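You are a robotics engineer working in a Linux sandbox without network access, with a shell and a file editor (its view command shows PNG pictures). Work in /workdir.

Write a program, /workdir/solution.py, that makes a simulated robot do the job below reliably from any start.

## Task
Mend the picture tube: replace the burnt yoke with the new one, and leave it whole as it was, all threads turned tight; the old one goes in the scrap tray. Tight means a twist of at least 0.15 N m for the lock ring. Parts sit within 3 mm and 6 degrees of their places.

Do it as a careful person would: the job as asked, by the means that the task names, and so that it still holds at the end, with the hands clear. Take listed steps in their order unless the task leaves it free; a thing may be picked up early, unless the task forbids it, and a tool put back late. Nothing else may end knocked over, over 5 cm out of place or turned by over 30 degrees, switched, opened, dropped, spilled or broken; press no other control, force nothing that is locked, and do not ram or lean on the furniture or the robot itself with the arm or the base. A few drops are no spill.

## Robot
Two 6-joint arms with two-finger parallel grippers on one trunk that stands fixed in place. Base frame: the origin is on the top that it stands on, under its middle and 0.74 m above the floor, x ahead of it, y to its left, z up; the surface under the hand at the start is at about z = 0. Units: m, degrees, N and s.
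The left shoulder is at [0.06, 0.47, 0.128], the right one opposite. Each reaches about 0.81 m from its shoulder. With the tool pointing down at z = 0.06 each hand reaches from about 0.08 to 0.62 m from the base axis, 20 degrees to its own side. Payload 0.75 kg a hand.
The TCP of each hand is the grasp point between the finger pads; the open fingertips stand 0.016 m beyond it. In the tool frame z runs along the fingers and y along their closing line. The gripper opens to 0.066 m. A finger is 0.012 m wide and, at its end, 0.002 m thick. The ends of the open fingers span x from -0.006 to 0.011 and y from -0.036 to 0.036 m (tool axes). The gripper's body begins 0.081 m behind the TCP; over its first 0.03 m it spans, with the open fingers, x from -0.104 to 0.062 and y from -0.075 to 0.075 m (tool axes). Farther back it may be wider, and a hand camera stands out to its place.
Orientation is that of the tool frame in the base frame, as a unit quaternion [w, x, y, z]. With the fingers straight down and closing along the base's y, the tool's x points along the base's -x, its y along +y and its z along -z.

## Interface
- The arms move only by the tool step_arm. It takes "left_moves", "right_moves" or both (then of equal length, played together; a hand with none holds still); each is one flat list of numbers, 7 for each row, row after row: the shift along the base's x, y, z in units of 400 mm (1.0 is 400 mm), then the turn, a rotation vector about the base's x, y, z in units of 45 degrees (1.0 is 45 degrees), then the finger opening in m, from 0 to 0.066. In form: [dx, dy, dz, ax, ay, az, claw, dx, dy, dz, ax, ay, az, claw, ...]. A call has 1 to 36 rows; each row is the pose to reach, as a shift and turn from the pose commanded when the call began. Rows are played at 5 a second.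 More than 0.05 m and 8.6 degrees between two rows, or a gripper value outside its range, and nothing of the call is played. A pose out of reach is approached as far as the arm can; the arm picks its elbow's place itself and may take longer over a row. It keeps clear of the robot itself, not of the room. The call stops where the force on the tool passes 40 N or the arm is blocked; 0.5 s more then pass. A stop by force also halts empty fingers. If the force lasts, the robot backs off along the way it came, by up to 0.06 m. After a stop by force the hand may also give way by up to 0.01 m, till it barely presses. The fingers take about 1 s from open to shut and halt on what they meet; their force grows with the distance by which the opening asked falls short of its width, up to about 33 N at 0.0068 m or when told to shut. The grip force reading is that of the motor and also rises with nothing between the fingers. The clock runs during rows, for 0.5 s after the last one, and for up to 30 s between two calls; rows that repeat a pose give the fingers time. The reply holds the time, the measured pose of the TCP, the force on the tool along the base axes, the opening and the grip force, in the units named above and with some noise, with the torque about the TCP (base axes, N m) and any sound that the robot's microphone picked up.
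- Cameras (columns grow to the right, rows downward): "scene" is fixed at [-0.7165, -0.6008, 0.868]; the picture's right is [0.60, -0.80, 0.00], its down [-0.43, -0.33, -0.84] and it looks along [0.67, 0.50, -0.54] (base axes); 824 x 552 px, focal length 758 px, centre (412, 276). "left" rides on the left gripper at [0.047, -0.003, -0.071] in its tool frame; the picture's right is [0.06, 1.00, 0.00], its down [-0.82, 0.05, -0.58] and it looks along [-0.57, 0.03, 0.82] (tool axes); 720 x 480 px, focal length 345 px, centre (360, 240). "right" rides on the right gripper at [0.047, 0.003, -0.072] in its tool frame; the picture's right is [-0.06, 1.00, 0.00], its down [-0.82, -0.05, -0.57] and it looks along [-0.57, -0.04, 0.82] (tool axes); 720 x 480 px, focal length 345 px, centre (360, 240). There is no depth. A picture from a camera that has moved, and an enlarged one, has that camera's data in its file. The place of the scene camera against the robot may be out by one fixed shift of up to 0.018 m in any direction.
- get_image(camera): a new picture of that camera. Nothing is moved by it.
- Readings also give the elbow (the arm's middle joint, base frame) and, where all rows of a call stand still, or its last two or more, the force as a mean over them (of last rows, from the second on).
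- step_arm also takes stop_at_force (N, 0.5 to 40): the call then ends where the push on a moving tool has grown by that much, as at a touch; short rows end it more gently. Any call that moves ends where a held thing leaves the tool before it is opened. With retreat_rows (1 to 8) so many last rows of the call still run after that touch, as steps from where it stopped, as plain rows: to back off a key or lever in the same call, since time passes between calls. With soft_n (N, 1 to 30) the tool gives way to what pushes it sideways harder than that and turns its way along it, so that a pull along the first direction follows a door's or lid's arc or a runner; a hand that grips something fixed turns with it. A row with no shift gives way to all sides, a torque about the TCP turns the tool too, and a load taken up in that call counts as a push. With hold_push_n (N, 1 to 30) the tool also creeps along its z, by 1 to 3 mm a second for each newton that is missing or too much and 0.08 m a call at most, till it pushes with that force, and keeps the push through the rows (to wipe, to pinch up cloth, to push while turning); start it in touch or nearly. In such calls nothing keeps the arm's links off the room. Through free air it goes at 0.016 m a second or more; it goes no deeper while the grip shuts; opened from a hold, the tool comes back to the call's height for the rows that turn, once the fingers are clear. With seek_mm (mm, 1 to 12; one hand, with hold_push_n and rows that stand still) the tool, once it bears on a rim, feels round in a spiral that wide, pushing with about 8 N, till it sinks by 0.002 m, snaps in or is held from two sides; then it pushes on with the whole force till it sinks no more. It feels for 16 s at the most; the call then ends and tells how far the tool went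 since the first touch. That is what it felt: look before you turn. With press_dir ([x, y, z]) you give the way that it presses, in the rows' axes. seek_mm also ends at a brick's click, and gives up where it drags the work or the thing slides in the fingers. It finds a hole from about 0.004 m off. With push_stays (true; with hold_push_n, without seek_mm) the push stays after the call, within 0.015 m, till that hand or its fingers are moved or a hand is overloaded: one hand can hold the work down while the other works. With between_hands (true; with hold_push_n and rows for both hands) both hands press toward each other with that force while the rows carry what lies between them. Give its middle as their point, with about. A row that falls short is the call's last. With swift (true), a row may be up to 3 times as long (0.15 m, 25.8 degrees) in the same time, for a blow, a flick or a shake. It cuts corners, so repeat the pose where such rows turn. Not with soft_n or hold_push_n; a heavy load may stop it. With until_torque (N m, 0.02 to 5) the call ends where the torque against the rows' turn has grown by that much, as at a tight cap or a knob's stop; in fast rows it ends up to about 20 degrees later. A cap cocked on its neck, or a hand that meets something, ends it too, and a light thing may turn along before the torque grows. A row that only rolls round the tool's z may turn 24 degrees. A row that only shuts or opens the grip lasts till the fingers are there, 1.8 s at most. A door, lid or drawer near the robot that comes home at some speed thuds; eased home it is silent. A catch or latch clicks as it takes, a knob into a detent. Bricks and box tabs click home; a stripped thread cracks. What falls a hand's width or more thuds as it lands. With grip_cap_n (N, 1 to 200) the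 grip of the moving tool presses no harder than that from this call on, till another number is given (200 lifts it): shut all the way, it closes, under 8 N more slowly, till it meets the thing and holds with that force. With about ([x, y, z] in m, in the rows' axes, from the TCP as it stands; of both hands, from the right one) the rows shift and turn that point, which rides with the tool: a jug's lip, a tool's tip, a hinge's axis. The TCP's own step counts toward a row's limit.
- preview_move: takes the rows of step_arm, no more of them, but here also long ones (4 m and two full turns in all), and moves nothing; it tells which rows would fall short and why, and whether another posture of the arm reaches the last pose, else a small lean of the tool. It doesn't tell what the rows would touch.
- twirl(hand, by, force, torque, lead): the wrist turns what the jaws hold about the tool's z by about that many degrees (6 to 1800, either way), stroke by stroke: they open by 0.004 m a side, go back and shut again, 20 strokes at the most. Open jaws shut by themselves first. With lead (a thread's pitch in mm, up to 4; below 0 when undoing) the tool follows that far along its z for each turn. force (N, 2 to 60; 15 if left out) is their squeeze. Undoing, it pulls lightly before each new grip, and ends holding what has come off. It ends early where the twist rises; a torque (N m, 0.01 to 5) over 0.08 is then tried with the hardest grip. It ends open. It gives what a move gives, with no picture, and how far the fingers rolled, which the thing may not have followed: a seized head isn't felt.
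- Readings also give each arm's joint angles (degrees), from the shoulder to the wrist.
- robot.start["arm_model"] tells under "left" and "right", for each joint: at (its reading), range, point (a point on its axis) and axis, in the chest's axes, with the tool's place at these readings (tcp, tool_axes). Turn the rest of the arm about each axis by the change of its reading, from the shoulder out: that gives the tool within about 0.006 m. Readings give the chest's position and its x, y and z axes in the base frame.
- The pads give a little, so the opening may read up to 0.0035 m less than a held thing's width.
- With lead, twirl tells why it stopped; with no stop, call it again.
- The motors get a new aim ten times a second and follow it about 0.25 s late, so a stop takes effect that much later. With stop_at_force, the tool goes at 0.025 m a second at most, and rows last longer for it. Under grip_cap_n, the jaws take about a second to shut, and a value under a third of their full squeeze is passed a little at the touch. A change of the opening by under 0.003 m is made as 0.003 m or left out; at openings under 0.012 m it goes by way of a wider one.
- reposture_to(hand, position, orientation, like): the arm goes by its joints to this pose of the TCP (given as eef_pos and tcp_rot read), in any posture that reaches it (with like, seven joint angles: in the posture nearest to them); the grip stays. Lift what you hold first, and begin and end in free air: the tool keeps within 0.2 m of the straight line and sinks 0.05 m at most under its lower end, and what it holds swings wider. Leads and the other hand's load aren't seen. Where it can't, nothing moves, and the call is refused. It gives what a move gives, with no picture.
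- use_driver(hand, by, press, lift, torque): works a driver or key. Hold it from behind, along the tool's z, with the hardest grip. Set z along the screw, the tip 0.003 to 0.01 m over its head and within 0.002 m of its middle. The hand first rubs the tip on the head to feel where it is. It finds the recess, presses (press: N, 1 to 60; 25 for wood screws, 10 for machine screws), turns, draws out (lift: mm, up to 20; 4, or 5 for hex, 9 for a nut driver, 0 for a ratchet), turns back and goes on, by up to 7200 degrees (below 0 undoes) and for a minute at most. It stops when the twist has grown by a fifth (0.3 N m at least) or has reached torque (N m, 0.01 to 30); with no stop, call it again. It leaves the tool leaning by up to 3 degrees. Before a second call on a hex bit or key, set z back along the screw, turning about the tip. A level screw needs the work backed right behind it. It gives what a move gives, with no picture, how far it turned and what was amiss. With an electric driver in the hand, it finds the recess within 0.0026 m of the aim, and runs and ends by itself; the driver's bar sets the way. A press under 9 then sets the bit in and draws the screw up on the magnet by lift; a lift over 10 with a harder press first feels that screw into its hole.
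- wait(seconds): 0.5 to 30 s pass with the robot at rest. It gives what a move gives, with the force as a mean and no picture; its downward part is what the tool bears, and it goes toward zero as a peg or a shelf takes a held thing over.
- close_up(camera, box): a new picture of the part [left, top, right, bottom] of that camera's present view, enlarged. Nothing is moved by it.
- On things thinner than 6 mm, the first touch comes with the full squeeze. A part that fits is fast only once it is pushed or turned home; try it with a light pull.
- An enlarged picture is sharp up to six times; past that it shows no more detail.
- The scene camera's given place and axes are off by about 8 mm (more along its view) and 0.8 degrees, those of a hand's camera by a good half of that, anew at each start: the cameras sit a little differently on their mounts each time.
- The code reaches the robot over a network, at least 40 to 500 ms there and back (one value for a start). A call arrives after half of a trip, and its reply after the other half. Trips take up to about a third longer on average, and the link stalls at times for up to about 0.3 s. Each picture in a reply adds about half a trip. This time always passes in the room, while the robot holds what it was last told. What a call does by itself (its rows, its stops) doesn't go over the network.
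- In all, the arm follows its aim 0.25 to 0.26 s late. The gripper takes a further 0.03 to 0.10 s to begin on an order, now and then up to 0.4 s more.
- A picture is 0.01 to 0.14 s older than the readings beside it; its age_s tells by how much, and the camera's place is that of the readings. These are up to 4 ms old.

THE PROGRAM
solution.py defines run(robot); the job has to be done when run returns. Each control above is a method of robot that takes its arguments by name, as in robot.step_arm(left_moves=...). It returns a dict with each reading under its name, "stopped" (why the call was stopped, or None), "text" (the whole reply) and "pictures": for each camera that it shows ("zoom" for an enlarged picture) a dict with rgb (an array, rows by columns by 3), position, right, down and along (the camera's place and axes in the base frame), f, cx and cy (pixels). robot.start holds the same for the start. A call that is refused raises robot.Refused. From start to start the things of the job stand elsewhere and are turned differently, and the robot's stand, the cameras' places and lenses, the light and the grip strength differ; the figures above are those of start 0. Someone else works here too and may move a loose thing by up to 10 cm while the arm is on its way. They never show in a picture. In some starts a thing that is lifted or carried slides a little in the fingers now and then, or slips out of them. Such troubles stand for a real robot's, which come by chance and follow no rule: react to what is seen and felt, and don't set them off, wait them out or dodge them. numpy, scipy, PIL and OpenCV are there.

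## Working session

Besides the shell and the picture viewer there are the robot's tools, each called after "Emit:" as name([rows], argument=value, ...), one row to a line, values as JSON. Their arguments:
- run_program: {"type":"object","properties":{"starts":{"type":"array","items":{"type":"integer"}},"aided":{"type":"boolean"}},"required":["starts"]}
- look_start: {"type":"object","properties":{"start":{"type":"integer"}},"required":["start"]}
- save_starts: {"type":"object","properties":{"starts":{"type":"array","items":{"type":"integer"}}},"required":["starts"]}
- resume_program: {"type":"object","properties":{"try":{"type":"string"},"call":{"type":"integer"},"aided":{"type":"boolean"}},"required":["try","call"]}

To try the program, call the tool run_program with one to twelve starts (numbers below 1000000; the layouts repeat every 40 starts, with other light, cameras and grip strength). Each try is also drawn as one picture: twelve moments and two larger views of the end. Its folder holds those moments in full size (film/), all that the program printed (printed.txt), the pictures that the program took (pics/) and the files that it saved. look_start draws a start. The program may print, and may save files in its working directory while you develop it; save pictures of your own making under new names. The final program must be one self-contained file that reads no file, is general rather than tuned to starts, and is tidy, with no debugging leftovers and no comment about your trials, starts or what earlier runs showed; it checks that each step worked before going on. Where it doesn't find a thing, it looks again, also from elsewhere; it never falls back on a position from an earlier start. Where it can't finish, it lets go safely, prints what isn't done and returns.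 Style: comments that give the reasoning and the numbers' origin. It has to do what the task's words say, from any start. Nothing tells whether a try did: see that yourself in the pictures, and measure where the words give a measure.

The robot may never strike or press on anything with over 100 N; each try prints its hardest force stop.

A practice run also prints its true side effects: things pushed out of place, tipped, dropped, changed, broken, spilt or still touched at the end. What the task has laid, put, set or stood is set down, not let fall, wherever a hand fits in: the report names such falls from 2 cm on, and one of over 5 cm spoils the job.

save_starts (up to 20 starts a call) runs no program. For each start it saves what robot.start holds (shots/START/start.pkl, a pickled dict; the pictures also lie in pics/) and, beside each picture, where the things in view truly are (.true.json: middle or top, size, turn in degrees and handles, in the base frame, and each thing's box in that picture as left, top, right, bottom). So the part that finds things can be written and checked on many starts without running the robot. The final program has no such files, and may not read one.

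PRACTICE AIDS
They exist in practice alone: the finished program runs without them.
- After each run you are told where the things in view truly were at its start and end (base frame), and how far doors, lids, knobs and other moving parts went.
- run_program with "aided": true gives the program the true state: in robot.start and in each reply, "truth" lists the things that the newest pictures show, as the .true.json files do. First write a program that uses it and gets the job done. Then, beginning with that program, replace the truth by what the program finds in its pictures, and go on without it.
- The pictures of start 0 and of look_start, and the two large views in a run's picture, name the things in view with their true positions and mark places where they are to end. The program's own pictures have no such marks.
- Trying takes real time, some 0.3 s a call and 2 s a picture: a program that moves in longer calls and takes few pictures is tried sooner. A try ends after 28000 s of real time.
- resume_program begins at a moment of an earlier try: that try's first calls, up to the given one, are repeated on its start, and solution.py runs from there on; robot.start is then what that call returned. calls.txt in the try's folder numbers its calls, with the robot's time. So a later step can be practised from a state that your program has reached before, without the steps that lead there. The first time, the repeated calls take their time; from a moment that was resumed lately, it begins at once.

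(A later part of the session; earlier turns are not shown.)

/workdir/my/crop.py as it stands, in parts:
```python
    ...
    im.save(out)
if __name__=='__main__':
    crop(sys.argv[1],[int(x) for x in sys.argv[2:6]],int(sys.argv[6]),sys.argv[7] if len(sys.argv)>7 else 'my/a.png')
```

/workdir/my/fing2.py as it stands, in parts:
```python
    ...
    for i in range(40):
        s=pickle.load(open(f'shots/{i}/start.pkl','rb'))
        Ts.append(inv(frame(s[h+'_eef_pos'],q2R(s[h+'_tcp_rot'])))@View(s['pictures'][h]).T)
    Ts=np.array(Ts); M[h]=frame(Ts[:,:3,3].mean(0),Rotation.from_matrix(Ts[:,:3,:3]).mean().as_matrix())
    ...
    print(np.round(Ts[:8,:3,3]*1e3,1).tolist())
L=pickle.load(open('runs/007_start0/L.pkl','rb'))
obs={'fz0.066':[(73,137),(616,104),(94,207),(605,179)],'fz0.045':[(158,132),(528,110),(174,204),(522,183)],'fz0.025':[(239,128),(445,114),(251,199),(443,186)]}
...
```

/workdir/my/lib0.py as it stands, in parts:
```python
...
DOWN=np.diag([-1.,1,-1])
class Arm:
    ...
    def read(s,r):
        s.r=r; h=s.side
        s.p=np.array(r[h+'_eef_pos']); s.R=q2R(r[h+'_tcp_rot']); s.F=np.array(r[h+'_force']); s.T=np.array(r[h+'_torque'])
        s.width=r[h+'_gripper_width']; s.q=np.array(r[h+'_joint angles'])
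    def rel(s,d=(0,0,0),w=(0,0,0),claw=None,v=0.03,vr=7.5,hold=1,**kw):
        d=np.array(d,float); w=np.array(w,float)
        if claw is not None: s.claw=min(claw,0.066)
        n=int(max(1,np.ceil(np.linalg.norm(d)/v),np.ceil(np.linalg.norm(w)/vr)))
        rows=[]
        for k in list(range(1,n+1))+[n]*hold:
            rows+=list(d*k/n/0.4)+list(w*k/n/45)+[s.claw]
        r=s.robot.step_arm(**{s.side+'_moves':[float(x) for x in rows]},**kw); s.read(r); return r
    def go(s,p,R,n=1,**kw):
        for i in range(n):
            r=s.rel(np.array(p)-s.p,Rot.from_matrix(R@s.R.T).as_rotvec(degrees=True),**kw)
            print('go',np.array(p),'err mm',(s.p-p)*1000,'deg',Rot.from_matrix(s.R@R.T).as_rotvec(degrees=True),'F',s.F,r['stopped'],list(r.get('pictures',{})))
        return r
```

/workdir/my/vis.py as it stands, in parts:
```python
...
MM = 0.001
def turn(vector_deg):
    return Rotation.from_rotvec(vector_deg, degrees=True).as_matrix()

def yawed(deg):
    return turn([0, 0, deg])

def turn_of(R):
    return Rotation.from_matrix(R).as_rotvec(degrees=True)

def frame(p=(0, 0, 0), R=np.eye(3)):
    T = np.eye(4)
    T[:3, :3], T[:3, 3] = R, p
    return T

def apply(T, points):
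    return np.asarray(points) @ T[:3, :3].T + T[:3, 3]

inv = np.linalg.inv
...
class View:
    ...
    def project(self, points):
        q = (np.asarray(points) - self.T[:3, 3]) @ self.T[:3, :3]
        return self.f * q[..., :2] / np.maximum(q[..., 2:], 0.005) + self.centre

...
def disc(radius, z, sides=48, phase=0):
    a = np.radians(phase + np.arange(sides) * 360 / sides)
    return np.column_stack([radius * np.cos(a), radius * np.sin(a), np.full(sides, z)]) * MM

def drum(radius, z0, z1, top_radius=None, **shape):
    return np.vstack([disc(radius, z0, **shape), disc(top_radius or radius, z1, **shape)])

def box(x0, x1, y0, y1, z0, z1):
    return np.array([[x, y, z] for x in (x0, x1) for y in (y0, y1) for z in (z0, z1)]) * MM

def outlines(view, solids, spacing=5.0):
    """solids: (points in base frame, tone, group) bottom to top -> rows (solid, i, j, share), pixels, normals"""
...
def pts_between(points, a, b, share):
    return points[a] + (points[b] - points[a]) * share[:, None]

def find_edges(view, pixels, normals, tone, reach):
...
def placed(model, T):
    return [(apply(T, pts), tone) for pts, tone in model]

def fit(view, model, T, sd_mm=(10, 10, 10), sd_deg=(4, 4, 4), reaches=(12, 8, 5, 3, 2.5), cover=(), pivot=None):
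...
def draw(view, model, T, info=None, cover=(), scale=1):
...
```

```bash
cd /workdir; cat > my/fing3.py <<'EOF'
import sys; sys.path.insert(0,'my')
from vis import *
import pickle
from scipy.optimize import least_squares
np.set_printoptions(precision=3,suppress=True,linewidth=200)
def q2R(q): return Rotation.from_quat([q[1],q[2],q[3],q[0]]).as_matrix()
def mount(h):
    s=1 if h=='right' else -1
    R=np.array([[-0.0599*s,-0.8164,-0.5743],[0.9982,-0.0491*s,-0.0342*s],[0,-0.5754,0.8179]])
    return frame([.0475,.0028*s,-.0712],Rotation.from_matrix(R).as_matrix())
def fingers(x,w):
    # x: Ax,Az,Bx,Bz,th, Cx,Cy, Dx,Dy
    out=[]
    for s in (-1,1):
        P=np.array([[x[0],0,x[1]],[x[0],x[4],x[1]],[x[2],0,x[3]],[x[5],x[6],-15],[x[7],x[8],-15]],float)
        P[:,1]=s*(P[:,1]+w*500+x[9]); out.append((P*MM,'dark'))
    return out
def back(x,w):
    out=[]
    for s in (-1,1):
        P=np.array([[x[5],x[6],-15],[x[7],x[8],-15],[x[5]-2,x[6]-2,-12],[x[7]+1,x[8],-12],[x[7],x[8],-25],[x[5],x[6],-25]],float)
        P[:,1]=s*(P[:,1]+w*500); out.append(P*MM)
    return out
if __name__=='__main__':
    L=pickle.load(open('runs/007_start0/L.pkl','rb'))
    pts={'fz0.066':[(0,158),(719,126),(0,479),(719,462)],'fz0.045':[(0,188),(719,162),(100,479),(617,479)],'fz0.025':[(0,226),(719,208),(196,479),(514,479)],
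     'f0.066':[(0,259),(719,225),(151,479),(582,479)],'f0.045':[(0,282),(684,242),(206,478),(521,479)],'f0.025':[(64,280),(621,250),(258,479),(464,479)]}
    def res(x):
        r=[]
        for l in L:
            if l['tag'] in pts:
                v=View(l['pic']); v.T=mount('right'); v.T[1,3]+=0.0021; v.T[:3,:3]=turn([0,0,.2])@v.T[:3,:3]
                F=fingers([8.1,16.2,-1.5,15.4,1,*x,0],l['w'])
                for k,p in enumerate(pts[l['tag']]):
                    q=v.project(F[k%2][0]); a,b=(q[1],q[3]) if k<2 else (q[2],q[4]); d=(b-a)/np.linalg.norm(b-a)
                    r.append((d[0]*(p-a)[1]-d[1]*(p-a)[0])*345/v.f)
        return r
    s=least_squares(res,[20,10,-10,1]); print(s.x,s.fun)
    x=np.r_[8.1,16.2,-1.5,15.4,1,s.x,0]
    data=[]
    for l in L:
        if l['tag'] in pts: data.append(('z','right',l['pic'],l['w']))
    for i in range(40):
        s=pickle.load(open(f'shots/{i}/start.pkl','rb'))
        for h in ('left','right'): data.append((f'{i}{h}',h,s['pictures'][h],s[h+'_gripper_width']))
    Ts={}
    for it in range(3):
        obs=[]
        for key,h,pic,w in data:
            v=View(pic); v.T=mount(h)
            if key in Ts: T=Ts[key]; rs=(5,3,2.5)
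            else:
                best=None
                for dx in (-5,0,5):
                  for dy in (-5,0,5):
                    T0=frame([dx*MM,dy*MM,0])
                    o=fit(v,fingers(x,w),T0,5,0.4,(25,15,8,4,2.5),cover=[apply(T0,b) for b in back(x,w)])
                    if best is None or o[1]>best[1]: best=o
                T=best[0]; rs=(5,3,2.5)
            T,q,info=fit(v,fingers(x,w),T,5,0.4,rs,cover=[apply(T,b) for b in back(x,w)])
            Ts[key]=T
            O=[]
            for k,a,b,sh,p,n in outlines(v,placed(fingers(x,w),T)+[(apply(T,c),None) for c in back(x,w)]):
                off,qq=find_edges(v,p,n,'dark',2.5); g=qq>0.5
                O.append((k,a[g],b[g],sh[g],(p+n*off[:,None])[g],n[g]))
            obs.append((key,v,w,O,q))
        print('quality',np.round([o[4] for o in obs],2))
        keys=list(Ts)
        def res1(x,y,o):
            key,v,w,O,q=o; F=fingers(x,w); T=frame(y[:3]*MM,turn(y[3:]))
            return np.concatenate([np.sum((v.project(apply(T,pts_between(F[k][0],a,b,sh)))-E)*n,1) for k,a,b,sh,E,n in O])
        def res(z):
            x=z[:10]; Y=z[10:].reshape(-1,6)
            return np.concatenate([res1(x,Y[keys.index(o[0])],o) for o in obs]+[(Y/[4,4,4,.4,.4,.4]).ravel()*0.5])
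        z0=np.r_[x,np.concatenate([np.r_[Ts[k][:3,3]/MM,turn_of(Ts[k][:3,:3])] for k in keys])]
        from scipy.sparse import lil_matrix
        n=[len(res1(x,z0[10:16],o)) for o in obs]; S=lil_matrix((sum(n)+6*len(keys),len(z0))); r0=0
        for o,m in zip(obs,n):
            S[r0:r0+m,:10]=1; j=10+6*keys.index(o[0]); S[r0:r0+m,j:j+6]=1; r0+=m
        for j in range(6*len(keys)): S[r0+j,10+j]=1
        from scipy.optimize._numdiff import approx_derivative
        z=z0.copy()
        for g in range(5):
            r=res(z); J=approx_derivative(res,z,sparsity=S,method='2-point').tocsr(); w=1/(1+(r/0.7)**2); w[sum(n):]=1
            H=(J.T@J.multiply(w[:,None])).toarray(); z-=np.linalg.solve(H+1e-6*np.eye(len(z)),J.T@(w*r))
        x=z[:10]; Y=z[10:].reshape(-1,6)
        for k,y in zip(keys,Y): Ts[k]=frame(y[:3]*MM,turn(y[3:]))
        print(x,'res',np.median(np.abs(r)),'mean',Y.mean(0),'sd',Y.std(0),'max',np.abs(Y).max(0)); print(Y[:3])
EOF
time python3 my/fing3.py
```

```text
[ 14.284  15.59  -13.684   3.445] [ 0.503 -0.76  -0.437 -2.412  1.223 -1.515  0.032 -0.637 -1.422  0.804 -1.548 -1.288  1.086 -1.371 -0.904 -0.606 -0.705  0.285 -2.013 -0.356  0.779 -1.437 -1.537 -0.098]
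quality [1.   0.91 1.   0.93 1.   0.92 1.   0.99 0.91 1.   1.   0.99 1.   0.85 1.   0.99 1.   0.99 1.   1.   0.79 0.98 0.9  0.99 1.   1.   1.   1.   1.   0.99 1.   1.   1.   0.98 1.   1.   0.99 1.   1.
 0.97 1.   1.   1.   0.99 1.   0.97 0.99 1.   1.   0.99 1.   1.   1.   0.53 1.   1.   1.   1.   1.   0.99 0.89 1.   1.   1.   1.   0.98 1.   0.99 1.   0.53 1.   1.   1.   0.94 1.   0.98 0.99 0.97
 1.   1.   1.   0.96 1.   0.99 1.   0.99]
[  8.129  15.97   -1.785  16.02    1.625  14.301  15.493 -12.87    3.049  -0.069] res 0.07554237690174082 mean [-0.007  0.18  -0.395  0.069  0.     0.   ] sd [4.089 2.83  3.913 0.309 0.235 0.474] max [9.909 6.369 9.61  1.025 0.525 1.974]
[[ 0.245 -1.846  0.381  0.234  0.063 -0.179]
 [-4.319  5.498  4.181  0.173  0.397  0.157]
 [ 0.287 -1.841  0.111  0.165  0.033 -0.153]]
quality [1.   1.   1.   1.   1.   1.   1.   0.99 0.85 1.   1.   0.99 1.   0.87 1.   1.   1.   0.99 1.   0.99 0.9  0.99 0.87 0.98 1.   1.   1.   1.   1.   0.97 1.   1.   1.   0.98 1.   1.   1.   1.   1.
 0.98 1.   1.   1.   1.   1.   0.99 1.   1.   1.   1.   1.   1.   1.   0.53 1.   1.   1.   1.   1.   0.99 0.87 1.   1.   1.   1.   0.97 1.   1.   1.   0.52 1.   1.   1.   0.94 1.   0.98 1.   0.96
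 1.   1.   1.   0.95 1.   1.   1.   1.  ]
[  8.142  15.35   -1.795  15.388   1.586  14.172  15.178 -12.624   2.976  -0.068] res 0.06763322411868244 mean [-0.007  0.177  0.249  0.062  0.    -0.002] sd [4.087 2.836 3.915 0.301 0.237 0.471] max [9.915 6.376 8.977 0.905 0.521 1.921]
[[ 0.246 -1.845  1.019  0.246  0.051 -0.17 ]
 [-4.32   5.495  4.811  0.169  0.363  0.155]
 [ 0.28  -1.845  0.765  0.162  0.021 -0.155]]
quality [1.   1.   1.   1.   1.   1.   1.   1.   0.85 1.   1.   0.98 1.   0.88 1.   0.99 1.   0.99 1.   0.99 0.9  0.99 0.85 0.98 1.   1.   1.   1.   1.   0.99 1.   1.   1.   0.98 1.   1.   1.   1.   1.
 0.97 1.   1.   1.   0.99 1.   0.97 1.   1.   1.   1.   1.   1.   1.   0.56 1.   1.   1.   1.   1.   1.   0.86 1.   1.   1.   1.   0.97 1.   0.99 1.   0.53 1.   1.   1.   0.93 1.   0.98 1.   0.96
 1.   1.   1.   0.96 1.   1.   1.   1.  ]
[  8.15   15.346  -1.797  15.393   1.57   14.171  15.184 -12.599   2.965  -0.067] res 0.0674023994923943 mean [-0.007  0.18   0.244  0.067  0.    -0.   ] sd [4.09  2.832 3.914 0.3   0.237 0.47 ] max [9.912 6.381 8.977 0.934 0.496 1.934]
[[ 0.245 -1.845  1.021  0.245  0.05  -0.171]
 [-4.321  5.485  4.807  0.141  0.395  0.138]
 [ 0.282 -1.854  0.763  0.138  0.022 -0.168]]
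real	0m40.516s
user	0m36.769s
sys	0m3.939s
```

```bash
cd /workdir; cat > my/ba.py <<'EOF'
import sys; sys.path.insert(0,'my')
from vis import *
import pickle
from scipy.sparse import lil_matrix
from scipy.optimize._numdiff import approx_derivative
np.set_printoptions(precision=2,suppress=True,linewidth=200)
def mount(h):
    s=1 if h=='right' else -1
    R=np.array([[-0.0599*s,-0.8164,-0.5743],[0.9982,-0.0491*s,-0.0342*s],[0,-0.5754,0.8179]])
    return frame([.0475,.0028*s,-.0712],Rotation.from_matrix(R).as_matrix())
def finger_cover(w):
    out=[]
    for s in (-1,1):
        P=np.array([[8.2,0,16],[8.2,2,16],[-1.8,0,16],[17,22,-30],[-22,4,-45],[20,3,-30],[20,40,-50],[-20,30,-50]],float)
        P[:,1]=s*(P[:,1]+w*500); out.append(P*MM)
    return out
def bundle(items,D,free,reach=2.5,iters=2,sd=(30,30,30,6,6,6),verbose=True):
    """items: list of dict(view, model(D)->solids, T, cover, key)"""
    for it in range(iters):
        obs=[]; Ts={}
        for I in items:
            key=I.get('key',id(I)); v=I['view']
            if key not in Ts:
                Ts[key],I['q'],I['info']=fit(v,I['model'](D),I['T'],20,4,(reach*1.5,reach,reach),cover=I['cover'])
            I['T']=Ts[key]
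            O=[]; m=I['model'](D)
            for k,a,b,sh,p,n in outlines(v,placed(m,I['T'])+[(c,None) for c in I['cover']]):
                if len(p):
                    off,q=find_edges(v,p,n,m[k][1],reach*(v.f/345)**0.7); g=q>0.35
                    O.append((k,a[g],b[g],sh[g],(p+n*off[:,None])[g],n[g]))
            obs.append((key,I,O))
        keys=list(Ts); nf=len(free)
        def dims(z): return {**D,**dict(zip(free,z))}
        def pose(key,y):
            T=Ts[key]; return frame(T[:3,3]+y[:3]*MM,turn(y[3:])@T[:3,:3])
        def res1(d,y,o):
            key,I,O=o; m=I['model'](d); T=pose(key,y)
            return np.concatenate([np.sum((I['view'].project(apply(T,pts_between(m[k][0],a,b,sh)))-E)*n,1) for k,a,b,sh,E,n in O])
        x0=np.array([D[k] for k in free],float)
        def res(z):
            d=dims(z[:nf]); Y=z[nf:].reshape(-1,6)
            return np.concatenate([res1(d,Y[keys.index(o[0])],o) for o in obs]+[(Y/sd).ravel(),(z[:nf]-x0)/3])
        z=np.r_[x0,np.zeros(6*len(keys))]
        n=[len(res1(D,np.zeros(6),o)) for o in obs]; S=lil_matrix((sum(n)+len(z),len(z))); r0=0
        for o,m in zip(obs,n):
            S[r0:r0+m,:nf]=1; j=nf+6*keys.index(o[0]); S[r0:r0+m,j:j+6]=1; r0+=m
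        for j in range(6*len(keys)): S[r0+j,nf+j]=1
        for j in range(nf): S[r0+6*len(keys)+j,j]=1
        for g in range(6):
            r=res(z); J=approx_derivative(res,z,sparsity=S,method='2-point',abs_step=1e-4).tocsr(); w=1/(1+(r/(2.0 if g<3 else 0.8))**2)**2; w[sum(n):]=1
            H=(J.T@J.multiply(w[:,None])).toarray(); z-=np.linalg.solve(H,J.T@(w*r))
        D=dims(z[:nf]); Y=z[nf:].reshape(-1,6); se=np.sqrt(np.diag(inv(H)))[:nf]*0.5
        for key,I,O in obs: I['T']=pose(key,Y[keys.index(key)])
        if verbose: print('med res %.3f'%np.median(np.abs(r[:sum(n)])),'q',np.array([I.get('q',0) for I in items]))
    print(', '.join('%s=%.2f(%.2f)'%(k,D[k],s) for k,s in zip(free,se)))
    return D
def sheet(items,D,out,cols=3,pad=15,W=600,H=450):
    ims=[]
    for I in items:
        v=I['view']; m=I['model'](D); p=v.project(np.vstack([x[0] for x in placed(m,I['T'])]))
        lo=np.clip(p.min(0)-pad,0,v.size).astype(int); hi=np.clip(p.max(0)+pad,0,v.size).astype(int)
        s=min(W/(hi[0]-lo[0]),H/(hi[1]-lo[1]),6)
        im=draw(v,m,I['T'],I.get('info'),I['cover'],s)[int(lo[1]*s):int(hi[1]*s),int(lo[0]*s):int(hi[0]*s)][:H,:W]
        c=np.zeros((H,W,3),np.uint8); c[:im.shape[0],:im.shape[1]]=im; ims.append(c)
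    while len(ims)%cols: ims.append(np.zeros((H,W,3),np.uint8))
    cv2.imwrite(out,np.vstack([np.hstack(ims[i:i+cols]) for i in range(0,len(ims),cols)])[...,::-1])
def rounded(a,b,n,z,k=64):
    t=np.arange(k)*2*np.pi/k+np.pi/k; c,s=np.cos(t),np.sin(t); r=(np.abs(c)**n+np.abs(s)**n)**(-1/n)
    return np.column_stack([a*r*c,b*r*s,np.full(k,z)])*MM
EOF
cat > my/ba1.py <<'EOF'
from ba import *
D=dict(wa=99,wb=84.5,wz=10,fa=72,fb=56,fn=5,fz=42,pz=188,pt=1.6,ca=13,cb=13,cy=1,cz=198,rr=18.5,ya=10.5,y0=-26,y1=-21,yz0=104,yz1=119,ka=6,k0=-21.5,k1=-15.5,kz=192,tw=3.5,tz0=2,tz1=6,lr=17)
def model(d):
    m=[(box(-d['wa'],d['wa'],-d['wb'],d['wb'],0,d['wz']),'wood')]
    for sx in(-1,1):
        for sy in(-1,1):
            m.append((apply(frame([sx*.075,sy*.061,0],yawed(45*sx*sy)),box(-12,12,-7,7,10,40)),None))
    m+=[(np.vstack([rounded(d['fa'],d['fb'],d['fn'],d['fz']),disc(30,85)]),'dark')]
    m+=[(drum(28,85,89),None),(drum(21,85,123),None),(box(-d['ya'],d['ya'],d['y0'],d['y1'],d['yz0'],d['yz1']),'yellow')]
    for z,c in ((129,'red'),(137,'green'),(145,'blue')):
        m+=[(box(-25,25,-d['tw'],d['tw'],z+d['tz0'],z+d['tz1']),None),(drum(d['rr'],z,z+8),c)]
    m+=[(drum(d['lr'],153,165,sides=12),'light'),(drum(13,165,187),None),(box(-23,23,-23,23,d['pz']-d['pt'],d['pz']),'green')]
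    m+=[(box(-d['ka'],d['ka'],d['k0'],d['k1'],d['pz'],d['kz']),'yellow'),(box(-d['ca'],d['ca'],d['cy']-d['cb'],d['cy']+d['cb'],d['cz']-.1,d['cz']),'light')]
    return m
shift=inv(mount('right'))@inv(frame(np.array([.245,-1.845,.57])*MM,turn([.245,.05,-.17])))@mount('right')
T0=frame([.17,-.1,0],yawed(-90))
if __name__=='__main__':
    L=pickle.load(open('runs/006_start0/L.pkl','rb')); items=[]
    L2=pickle.load(open('runs/007_start0/L.pkl','rb'))
    for l in L[:12]+[x for x in L2 if x['tag']=='side']:
        v=View(l['pic'],shift); tool=View(l['pic']).T@inv(mount('right'))
        cov=[apply(tool,c) for c in finger_cover(.066)]
        E=frame(tool[:3,3],np.eye(3)); Tg=E@frame(R=turn([-.5,-1.5,-2.8]))@inv(E)@T0
        T,q,info=fit(v,model(D),Tg,10,3,(16,12,8,5,3),cover=cov,pivot=tool[:3,3])
        items.append(dict(view=v,model=model,T=T,cover=cov,tool=tool,l=l))
    D=bundle(items,D,[k for k in D if k not in('cz','tw','tz0','tz1','pt')],iters=3)
    sheet([items[i] for i in (1,3,4,8,10,12)],D,'my/a.png')
    for I in items:
        E=T0@inv(I['T']); p=I['tool'][:3,3]
        print('q',I['l']['q'],'tcp',p*1e3,'true-read',(apply(E,p)-p)*1e3,'rot',turn_of(E[:3,:3]))
EOF
time python3 my/ba1.py
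```

```text
med res 0.248 q [0.86 0.83 0.81 0.8  0.85 0.79 0.95 0.88 0.9  0.9  0.84 0.87 0.83]
med res 0.198 q [0.94 0.93 0.98 0.96 0.94 0.95 0.95 0.95 0.95 0.96 0.93 0.9  0.79]
med res 0.183 q [0.94 0.93 0.98 0.96 0.95 0.94 0.93 0.97 0.92 0.96 0.94 0.9  0.79]
wa=100.15(0.12), wb=85.38(0.11), wz=9.19(0.36), fa=71.25(0.06), fb=56.22(0.05), fn=5.26(0.03), fz=42.09(0.18), pz=187.00(0.06), ca=13.05(0.02), cb=13.12(0.03), cy=1.99(0.03), rr=19.42(0.05), ya=10.09(0.07), y0=-25.38(0.06), y1=-20.70(0.07), yz0=105.17(0.27), yz1=120.57(0.35), ka=5.81(0.04), k0=-21.87(0.04), k1=-16.32(0.05), kz=190.16(0.13), lr=17.82(0.06)
q [ 68.   -9.2   0.   78.4   0.  110.4  68.3] tcp [ 169.93 -198.74  340.91] true-read [-1.88 -1.46  1.77] rot [0.58 1.29 2.89]
q [ 80.7   6.7   0.   63.7   0.2 109.7  80.8] tcp [120.82 -99.17 320.09] true-read [-1.12 -1.73  1.29] rot [0.54 1.3  3.16]
q [73.5  5.4  0.  77.4  0.2 97.2 73.4] tcp [ 169.59 -101.05  259.02] true-read [-1.18 -1.13  1.2 ] rot [0.67 1.41 2.98]
q [73.5  4.8  0.  84.3 -0.1 90.7 73.4] tcp [ 170.53 -101.46  227.21] true-read [-1.32 -0.52  1.52] rot [0.63 1.35 2.89]
q [73.1  5.7  0.  76.8  0.2 97.7 28.1] tcp [ 171.65 -101.14  260.18] true-read [-0.84 -0.96  1.39] rot [0.59 1.46 2.96]
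q [ 73.3   6.1   0.   76.5   0.4  97.7 -16.9] tcp [170.56 -99.09 258.85] true-read [-0.93 -0.98  1.41] rot [0.6  1.48 2.9 ]
q [ 73.3   6.1   0.   76.8   0.3  97.6 -61.8] tcp [170.49 -99.52 257.48] true-read [-0.89 -1.15  1.61] rot [0.49 1.46 2.93]
q [  73.     6.     0.    76.8    0.3   97.7 -106.9] tcp [ 172.16 -100.63  257.98] true-read [-0.86 -1.06  1.41] rot [0.5  1.43 2.86]
q [ 71.1  -2.7   0.   78.4  -0.3 103.9 -18.6] tcp [ 170.82 -151.35  304.98] true-read [-1.07 -1.43  0.87] rot [0.52 1.38 3.06]
q [ 74.7  12.6   0.   67.   -7.7 124.2 -18.2] tcp [ 170.97 -150.26  280.86] true-read [-0.78 -1.51  1.66] rot [0.31 2.75 2.59]
q [ 67.9 -12.3   0.   93.3  -0.1  99.  -22.3] tcp [ 170.11 -201.29  281.21] true-read [-1.55 -1.11  0.85] rot [0.65 1.41 2.95]
q [ 63.9 -33.4   0.  125.2   0.1  87.5 -26. ] tcp [ 142.63 -302.46  202.19] true-read [-2.74  0.59  2.06] rot [0.26 1.27 2.8 ]
q [ 57.6 -28.1   0.  129.1  23.1  50.7 -42.6] tcp [ 171.17 -182.14  199.98] true-read [-0.93  0.39  3.12] rot [ 0.29 -0.47  2.11]
real	0m15.520s
user	0m15.456s
sys	0m0.576s
```

View /workdir/my/a.png

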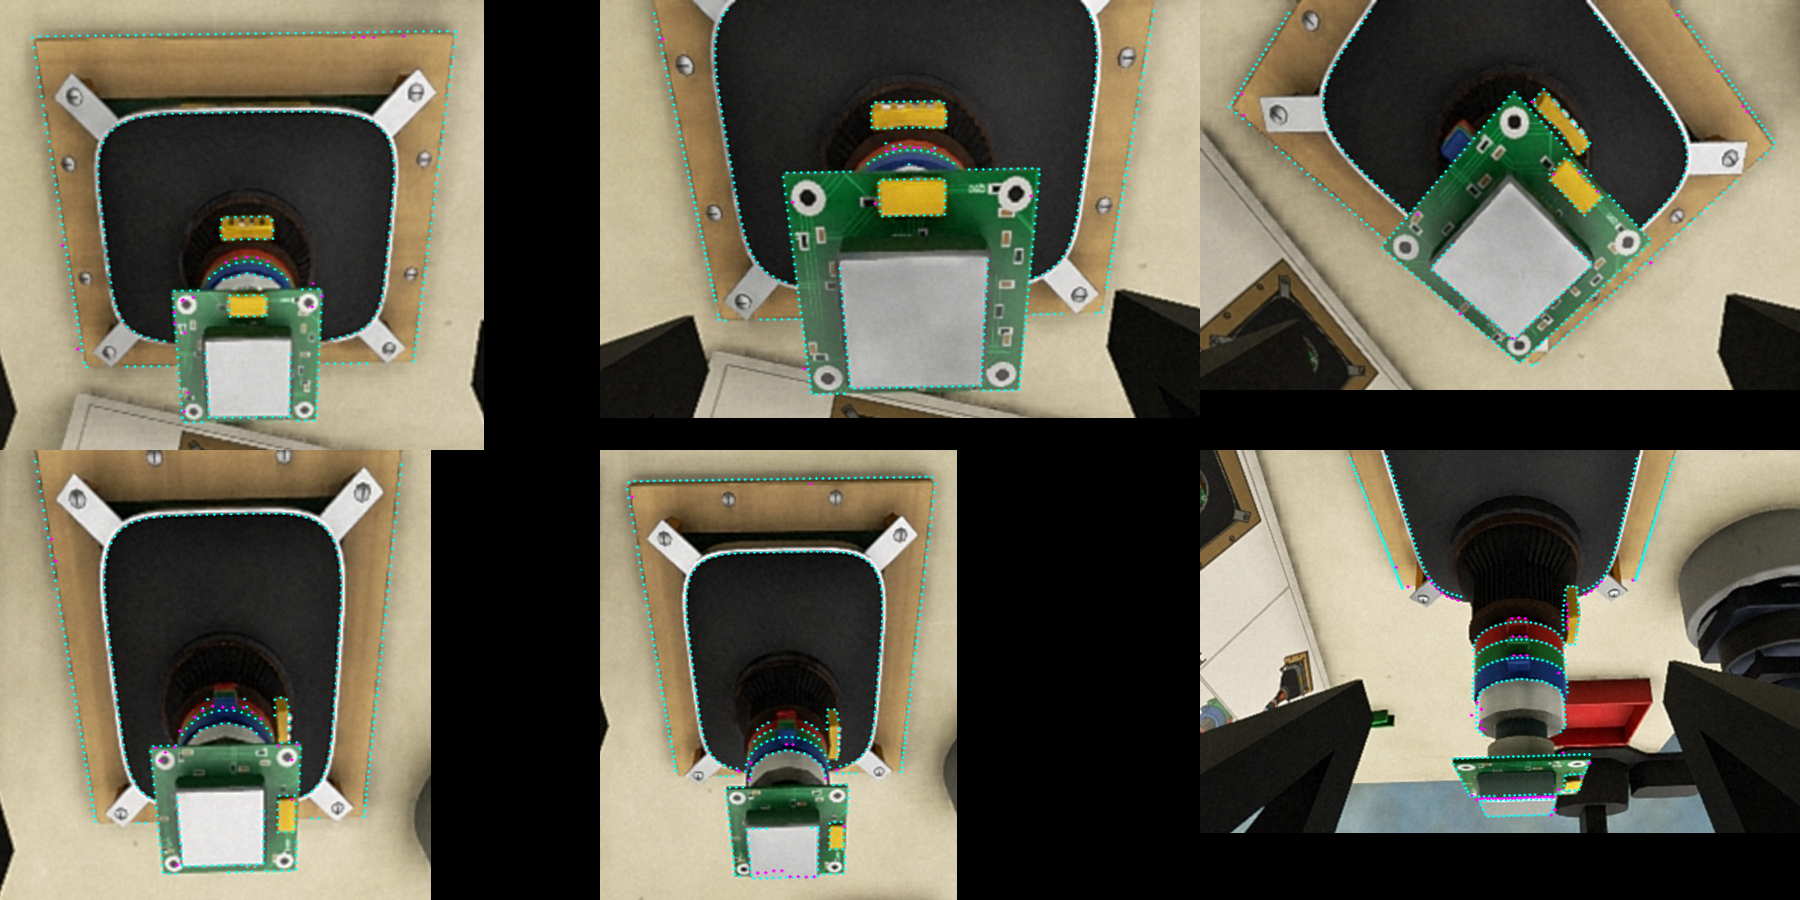

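```bash
cd /workdir; cat my/lib0.py > solution.py; cat >> solution.py <<'EOF'
def run(robot):
    a=Arm(robot,'right'); out=open('log.txt','w')
    def P(*x): print(*x,file=out,flush=True)
    a.go([0.17,-0.1,0.27],DOWN,n=1)
    p0=a.p.copy(); R0=a.R.copy(); c=np.zeros(3)
    def show(tag): P(tag,'cmd',np.round(c*1e3,1),'pos',np.round((a.p-p0)*1e3,1),'rot',np.round(Rot.from_matrix(a.R@R0.T).as_rotvec(degrees=True),1),'F',a.F,'T',a.T,'t',a.r['t'])
    for k in range(2):
        a.read(robot.wait(seconds=1)); show('wait')
    for ax in (2,1,0):
        for s in [1]*6+[-1]*9+[1]*3:
            d=np.zeros(3); d[ax]=s*0.0015; c+=d; a.rel(d,hold=0); show('step')
    a.read(robot.wait(seconds=1)); show('wait')
    for d in ([0,0,0.02],[0,0,-0.02],[0,0,-0.02],[0,0,0.02],[0,0.02,0],[0,-0.02,0],[0,-0.02,0],[0,0.02,0],[0.02,0,0],[-0.02,0,0]):
        c+=d; a.rel(d,v=0.005,hold=1); show('slow')
        a.read(robot.wait(seconds=0.5)); show('wait')
EOF
```

```text
(no output)
```

Emit:
run_program(starts=[0])

```text
start 0: the program ran to its end; ended at 88 s after 78 calls; force stops 0; side effects: none; picture: runs/008_start0/film.png
truly, at the start (base frame, m): new yoke middle [0.143, -0.3, 0.022], turned 108.0 degrees; red magnet ring middle [0.17, -0.1, 0.133], turned -90.0 degrees; green magnet ring middle [0.17, -0.1, 0.141], turned -90.0 degrees; blue magnet ring middle [0.17, -0.1, 0.149], turned -90.0 degrees; lock ring middle [0.17, -0.1, 0.159], turned -90.0 degrees; neck board middle [0.17, -0.1, 0.186], turned -90.0 degrees; burnt yoke middle [0.17, -0.1, 0.107], turned -90.0 degrees; scrap top [0.09, 0.23, 0.004], turned -90.0 degrees; leaflet middle [0.423, -0.032, 0.133], turned -105.0 degrees; green peg middle [0.37, 0.24, 0.008], turned -169.0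 degrees; wire reel middle [0.585, 0.42, 0.015], turned -86.0 degrees
truly, at the end (base frame, m): new yoke middle [0.143, -0.3, 0.022], turned 108.0 degrees; red magnet ring middle [0.17, -0.1, 0.133], turned -90.0 degrees; green magnet ring middle [0.17, -0.1, 0.141], turned -90.0 degrees; blue magnet ring middle [0.17, -0.1, 0.149], turned -90.0 degrees; lock ring middle [0.17, -0.1, 0.159], turned -90.0 degrees; neck board middle [0.17, -0.1, 0.186], turned -90.0 degrees; burnt yoke middle [0.17, -0.1, 0.107], turned -90.0 degrees; scrap top [0.09, 0.23, 0.004], turned -90.0 degrees; leaflet middle [0.423, -0.032, 0.133], turned -105.0 degrees; green peg middle [0.37, 0.24, 0.008], turned -169.0 degrees; scrap tray middle [0.09, 0.23, 0.015], turned -90.0 degrees; wire reel middle [0.585, 0.42, 0.015], turned -86.0 degrees
go [ 0.17 -0.1   0.27] err mm [-1.4 -4.5 -1.1] deg [-0.8021  0.      0.    ] F [-0.9 -6.4 -2.7] None []
```

```bash
cd /workdir; cat $(ls -d runs/* | tail -1)/log.txt | tr -s ' '
```

```text
wait cmd [0. 0. 0.] pos [0. 0.4 0.3] rot [0.1 0. 0. ] F [-1.4 -5.3 -3.5] T [-0.17 0.11 0.06] t 4.6
wait cmd [0. 0. 0.] pos [0.1 0.7 0.5] rot [ 0.1 -0.1 0. ] F [-1.6 -4.5 -1.5] T [-0.08 0.08 0.03] t 6.3
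step cmd [0. 0. 1.5] pos [0.7 2. 1.4] rot [ 0.3 -0.2 0. ] F [-2.1 -6.2 -3.6] T [0.08 0.06 0.06] t 7.3
step cmd [0. 0. 3.] pos [0.1 2.8 2.2] rot [ 0.5 -0.2 0. ] F [-1.4 -6.3 -4.8] T [ 0.2 -0.04 0.03] t 8.3
step cmd [0. 0. 4.5] pos [-0.2 3.3 4.2] rot [ 0.6 -0.2 0. ] F [-1.1 -6.5 -4.6] T [ 0.19 -0.01 0.03] t 9.2
step cmd [0. 0. 6.] pos [0.1 3.9 6.1] rot [ 0.5 -0.2 0. ] F [-1.4 -6.1 -3.8] T [ 0.23 -0.02 0.01] t 10.2
step cmd [0. 0. 7.5] pos [-0.1 3.4 6.8] rot [ 0.3 -0.2 0. ] F [-1.1 -6.6 -4.9] T [0.18 0.01 0. ] t 11.1
step cmd [0. 0. 9.] pos [0.1 3.4 9.1] rot [ 0.5 -0.2 0. ] F [-2.1 -5.6 -3.9] T [0.2 0.02 0.03] t 12.0
step cmd [0. 0. 7.5] pos [0.2 3.5 9.2] rot [ 0.5 -0.3 0. ] F [-1.1 -3.2 -2. ] T [0.06 0.01 0.01] t 12.9
step cmd [0. 0. 6.] pos [0. 3.6 8.5] rot [ 0.5 -0.2 0. ] F [1.2 1.2 2.2] T [-0.22 0.13 -0.01] t 13.9
step cmd [0. 0. 4.5] pos [0.1 3.9 5.9] rot [ 0.5 -0.2 0. ] F [0.7 2.2 3.7] T [-0.19 0.06 -0.02] t 14.8
step cmd [0. 0. 3.] pos [0.3 4.3 4.4] rot [ 0.5 -0.3 0. ] F [0.4 1.5 3.2] T [-0.14 0.09 0.04] t 15.7
step cmd [0. 0. 1.5] pos [0.5 4.1 1.7] rot [ 0.3 -0.2 0. ] F [1. 3. 4.] T [-0.18 0.1 0.03] t 16.7
step cmd [0. 0. 0.] pos [0.6 4.4 1.4] rot [ 0.5 -0.2 0. ] F [0.4 1.8 2.7] T [-0.16 0.05 -0.02] t 17.6
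step cmd [ 0. 0. -1.5] pos [ 0.3 4.2 -0.2] rot [ 0.3 -0.2 0. ] F [0.9 3. 3.5] T [-0.19 0.11 0.04] t 18.6
step cmd [ 0. 0. -3.] pos [ 0.7 4.8 -1.6] rot [ 0.3 -0.2 0. ] F [0.8 3. 3.7] T [-0.22 0.05 -0.02] t 19.5
step cmd [ 0. 0. -4.5] pos [ 0.2 4.2 -4.7] rot [ 0.1 -0.1 0. ] F [0.9 3. 3.1] T [-0.15 0.08 -0.02] t 20.4
step cmd [ 0. 0. -3.] pos [ 0.2 4.2 -5. ] rot [ 0.1 -0.1 0. ] F [0.3 2.3 1.9] T [0. 0.04 0.03] t 21.3
step cmd [ 0. 0. -1.5] pos [ 0.1 3.9 -4.8] rot [ 0. -0.1 0. ] F [-2. -4.6 -4. ] T [ 0.22 -0.02 -0.03] t 22.3
step cmd [0. 0. 0.] pos [ 0.3 3.8 -2.7] rot [ 0. -0.1 0. ] F [-1. -4.9 -4.2] T [ 0.2 -0.02 0.02] t 23.2
step cmd [0. 1.5 0. ] pos [ 0.4 4.3 -2.1] rot [ 0.2 -0.2 0. ] F [-0.6 -5.3 -4.8] T [ 0.16 -0.01 0.02] t 24.1
step cmd [0. 3. 0.] pos [0.6 5.2 0.2] rot [ 0.5 -0.3 0. ] F [-0.4 -6.5 -4.2] T [ 0.18 -0.05 0.04] t 25.1
step cmd [0. 4.5 0. ] pos [0.9 7.1 1. ] rot [ 0.5 -0.3 0. ] F [-1.8 -5.3 -4.5] T [ 0.23 -0.03 -0.01] t 26.0
step cmd [0. 6. 0.] pos [0.7 8.6 0.2] rot [ 0.5 -0.3 0. ] F [-1.9 -6.8 -3.6] T [0.14 0. 0.06] t 26.9
step cmd [0. 7.5 0. ] pos [ 1.2 10.6 0.1] rot [ 0.5 -0.3 0. ] F [-1. -5.9 -4.5] T [ 0.16 -0.03 0. ] t 27.8
step cmd [0. 9. 0.] pos [ 1.2 12. 0.2] rot [ 0.5 -0.3 0. ] F [-1.5 -7.1 -4.9] T [ 0.18 -0.03 0.03] t 28.8
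step cmd [0. 7.5 0. ] pos [ 1.2 12.1 0.3] rot [ 0.5 -0.3 0. ] F [ 0.3 -0.7 -0.2] T [0.14 0. 0. ] t 29.7
step cmd [0. 6. 0.] pos [ 1.1 12. 0. ] rot [ 0.5 -0.3 0. ] F [0.5 2.4 2.5] T [0.05 0.01 0.01] t 30.6
step cmd [0. 4.5 0. ] pos [ 0.9 11.1 -1.5] rot [ 0.2 -0.2 0. ] F [1.7 4.7 2.8] T [0.02 0. 0.03] t 31.6
step cmd [0. 3. 0.] pos [ 0.6 9.9 -3.8] rot [-0.2 -0.1 0. ] F [2. 4.6 3.5] T [-0.09 0.04 -0.04] t 32.5
step cmd [0. 1.5 0. ] pos [ 0.4 8.7 -5.6] rot [-0.6 0. 0. ] F [1.4 6.4 3.8] T [-0.16 0.07 0.01] t 33.4
step cmd [0. 0. 0.] pos [ 0.2 8.2 -7.2] rot [-0.8 0.1 -0. ] F [2.3 6.8 3.2] T [-0.1 0.06 0. ] t 34.3
step cmd [ 0. -1.5 0. ] pos [-0.2 7.1 -7.8] rot [-0.9 0.1 -0. ] F [1.8 7.5 3.6] T [-0.16 0.08 0. ] t 35.3
step cmd [ 0. -3. 0.] pos [-0.3 5.4 -7.8] rot [-0.9 0.1 -0. ] F [1.5 6.7 4.2] T [-0.16 0.07 0. ] t 36.2
step cmd [ 0. -4.5 0. ] pos [ 0.5 4.4 -7.7] rot [-0.9 0.1 -0. ] F [1.7 7.1 5.2] T [-0.14 0.07 -0.04] t 37.2
step cmd [ 0. -3. 0.] pos [ 0.5 4.3 -7.7] rot [-0.9 0.1 -0. ] F [0.8 3.6 0. ] T [-0.09 0.07 -0.05] t 38.1
step cmd [ 0. -1.5 0. ] pos [ 0.6 4.3 -7.5] rot [-0.9 0.1 -0. ] F [ 0.5 0.6 -1.2] T [-0.05 0.06 0.01] t 39.0
step cmd [0. 0. 0.] pos [ 0.6 4.3 -7.3] rot [-0.8 0.1 -0. ] F [-0.4 -1.3 -3.2] T [-0.1 0.07 -0.02] t 40.0
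step cmd [1.5 0. 0. ] pos [ 0.6 4.4 -7.1] rot [-0.7 0.1 -0. ] F [-0.8 -2.7 -2.4] T [-0.06 0.03 -0.05] t 40.9
step cmd [3. 0. 0.] pos [ 2.3 4.5 -5.5] rot [-0.5 0. 0. ] F [-1.3 -2.9 -3.5] T [ 0.06 -0.01 0.02] t 41.8
step cmd [4.5 0. 0. ] pos [ 3. 4.5 -5.5] rot [-0.5 0. 0. ] F [-0.6 -0.1 -0.9] T [-0.05 0.03 0. ] t 42.7
step cmd [6. 0. 0.] pos [ 4.7 3.9 -5.1] rot [-0.3 0. 0.1] F [-1.9 -2.9 -3.7] T [ 0.01 0.03 -0.05] t 43.7
step cmd [7.5 0. 0. ] pos [ 5.7 4.5 -3.6] rot [-0.2 -0.1 0.1] F [-1.7 -3.9 -4.5] T [ 0.09 -0.04 0.04] t 44.6
step cmd [9. 0. 0.] pos [ 7.5 4.5 -2.9] rot [ 0. -0.2 0.1] F [-1.3 -4. -3.4] T [ 0.12 -0.02 0.01] t 45.5
step cmd [7.5 0. 0. ] pos [ 8.1 4.3 -2.5] rot [ 0. -0.2 0. ] F [-1.5 -3.7 -3.1] T [ 0.12 -0.05 0.01] t 46.5
step cmd [6. 0. 0.] pos [ 7.3 4.9 -2.4] rot [ 0. -0.2 0.1] F [ 0.1 -0.5 -2.1] T [ 0.14 -0.03 0. ] t 47.4
step cmd [4.5 0. 0. ] pos [ 6. 5.1 -2.4] rot [ 0. -0.2 0.1] F [-0.2 -1.3 -1.4] T [ 0.1 -0.01 -0.03] t 48.3
step cmd [3. 0. 0.] pos [ 4.2 5.6 -2.4] rot [ 0. -0.2 0.1] F [0.1 1.9 1.3] T [ 0.09 -0.01 0.07] t 49.2
step cmd [1.5 0. 0. ] pos [ 3.7 5.7 -2.5] rot [ 0. -0.2 0. ] F [1.5 3.7 1.9] T [0.06 0.02 0.02] t 50.2
step cmd [0. 0. 0.] pos [ 1.8 6.3 -2.5] rot [ 0. -0.2 0. ] F [1.3 3.7 2.1] T [0.03 0. 0.03] t 51.1
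step cmd [-1.5 0. 0. ] pos [ 0.3 6.1 -2.9] rot [-0.1 -0.2 0. ] F [1.4 4.4 3.2] T [-0.02 0.03 0.03] t 52.0
step cmd [-3. 0. 0.] pos [-1. 6.1 -4.3] rot [-0.3 -0.1 0. ] F [2.2 4.5 1.8] T [-0.14 0.07 0.02] t 53.0
step cmd [-4.5 0. 0. ] pos [-2.7 5.6 -5.6] rot [-0.6 0. 0. ] F [2.8 5.9 3.1] T [-0.18 0.07 0.03] t 53.9
step cmd [-3. 0. 0.] pos [-3.2 5.7 -5.6] rot [-0.6 0. 0. ] F [1.3 2.4 1.2] T [-0.16 0.06 -0.04] t 54.8
step cmd [-1.5 0. 0. ] pos [-3. 5.6 -5.5] rot [-0.5 0. 0. ] F [0. 3.3 1.1] T [-0.1 0.09 0.01] t 55.8
step cmd [0. 0. 0.] pos [-1.2 5.3 -5.6] rot [-0.5 0. 0. ] F [-0.7 2.2 -0.1] T [-0.13 0.01 0.01] t 56.7
wait cmd [0. 0. 0.] pos [-1.1 5.3 -5.4] rot [-0.5 -0.1 0. ] F [0.8 2.7 0.5] T [-0.09 0.05 0.01] t 58.4
slow cmd [ 0. 0. 20.] pos [-0.9 3.4 19. ] rot [ 0.3 -0.3 0. ] F [-2.1 -5.7 -4. ] T [ 0.16 -0.04 -0.02] t 60.1
wait cmd [ 0. 0. 20.] pos [-0.8 3.5 19.2] rot [ 0.3 -0.3 0. ] F [-2.5 -5.8 -4.2] T [ 0.16 -0.06 -0.01] t 61.3
slow cmd [0. 0. 0.] pos [-0.3 5.6 -3. ] rot [-0.2 -0.1 0. ] F [1.2 4.1 3.1] T [-0.16 0.09 0. ] t 63.1
wait cmd [0. 0. 0.] pos [-0.3 5.5 -3.1] rot [-0.2 -0.1 -0.1] F [0.3 3.4 2.2] T [-0.15 0.08 0.01] t 64.3
slow cmd [ 0. 0. -20.] pos [ 0.3 6.5 -26.2] rot [-0.7 -0. -0.1] F [1.8 6.4 4. ] T [-0.19 0.06 0.02] t 66.0
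wait cmd [ 0. 0. -20.] pos [ 0.2 6.4 -26.2] rot [-0.7 -0. -0.1] F [2.7 5.9 2.9] T [-0.22 0.11 0.02] t 67.2
slow cmd [0. 0. 0.] pos [ 0.5 4.9 -6.1] rot [-0.3 -0.1 0. ] F [-1.7 -3.5 -3.6] T [ 0.19 -0.08 0.01] t 69.0
wait cmd [0. 0. 0.] pos [ 0.4 5.2 -5.6] rot [-0.3 -0.1 0. ] F [-0.7 -3.4 -3.7] T [ 0.17 0.01 -0.03] t 70.2
slow cmd [ 0. 20. 0.] pos [ 1. 22.5 -0.4] rot [ 0.5 -0.3 0. ] F [-1.9 -6.4 -4.5] T [ 0.18 -0.06 0.06] t 71.9
wait cmd [ 0. 20. 0.] pos [ 1. 22.7 -0.3] rot [ 0.5 -0.3 0.1] F [-0.8 -6.7 -5. ] T [ 0.14 -0.06 0.03] t 73.1
slow cmd [0. 0. 0.] pos [ 0.3 8.1 -7.7] rot [-1. 0.1 -0. ] F [1.7 8.8 4.6] T [-0.13 0.05 -0.03] t 74.9
wait cmd [0. 0. 0.] pos [ 0.4 7.9 -7.7] rot [-0.9 0.1 -0. ] F [1.9 7. 3.2] T [-0.18 0.06 -0.04] t 76.1
slow cmd [ 0. -20. 0.] pos [ -0.5 -12.1 -6.5] rot [-0.8 0.1 0.1] F [1.6 7.4 4. ] T [-0.2 0.05 -0.02] t 77.8
wait cmd [ 0. -20. 0.] pos [ -0.4 -12.3 -6.6] rot [-0.8 0.1 -0. ] F [1.3 7.1 3.9] T [-0.16 0.08 -0.02] t 79.0
slow cmd [0. 0. 0.] pos [1.3 3.2 0.8] rot [ 0.5 -0.3 0. ] F [-0.9 -6.7 -4.8] T [ 0.15 -0.02 0.06] t 80.8
wait cmd [0. 0. 0.] pos [1.2 3.3 1. ] rot [ 0.5 -0.3 0. ] F [-2.4 -5.7 -4.3] T [ 0.17 -0.05 0.01] t 82.0
slow cmd [20. 0. 0.] pos [19.1 3.4 0.5] rot [ 0.5 -0.3 0.1] F [-1.6 -5.7 -4.2] T [ 0.17 -0.09 -0.03] t 83.9
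wait cmd [20. 0. 0.] pos [19.2 3.5 0.7] rot [ 0.5 -0.3 0. ] F [-2.9 -4.7 -4.2] T [ 0.14 -0.05 -0.04] t 85.1
slow cmd [0. 0. 0.] pos [ 3.2 6.2 -3.8] rot [-0.3 -0.1 0. ] F [2.1 5.3 2.6] T [-0.09 0.03 0. ] t 86.9
wait cmd [0. 0. 0.] pos [ 3.1 6.1 -3.9] rot [-0.3 -0.1 0. ] F [2. 4.5 2.8] T [-0.07 0.02 0.03] t 88.1
```

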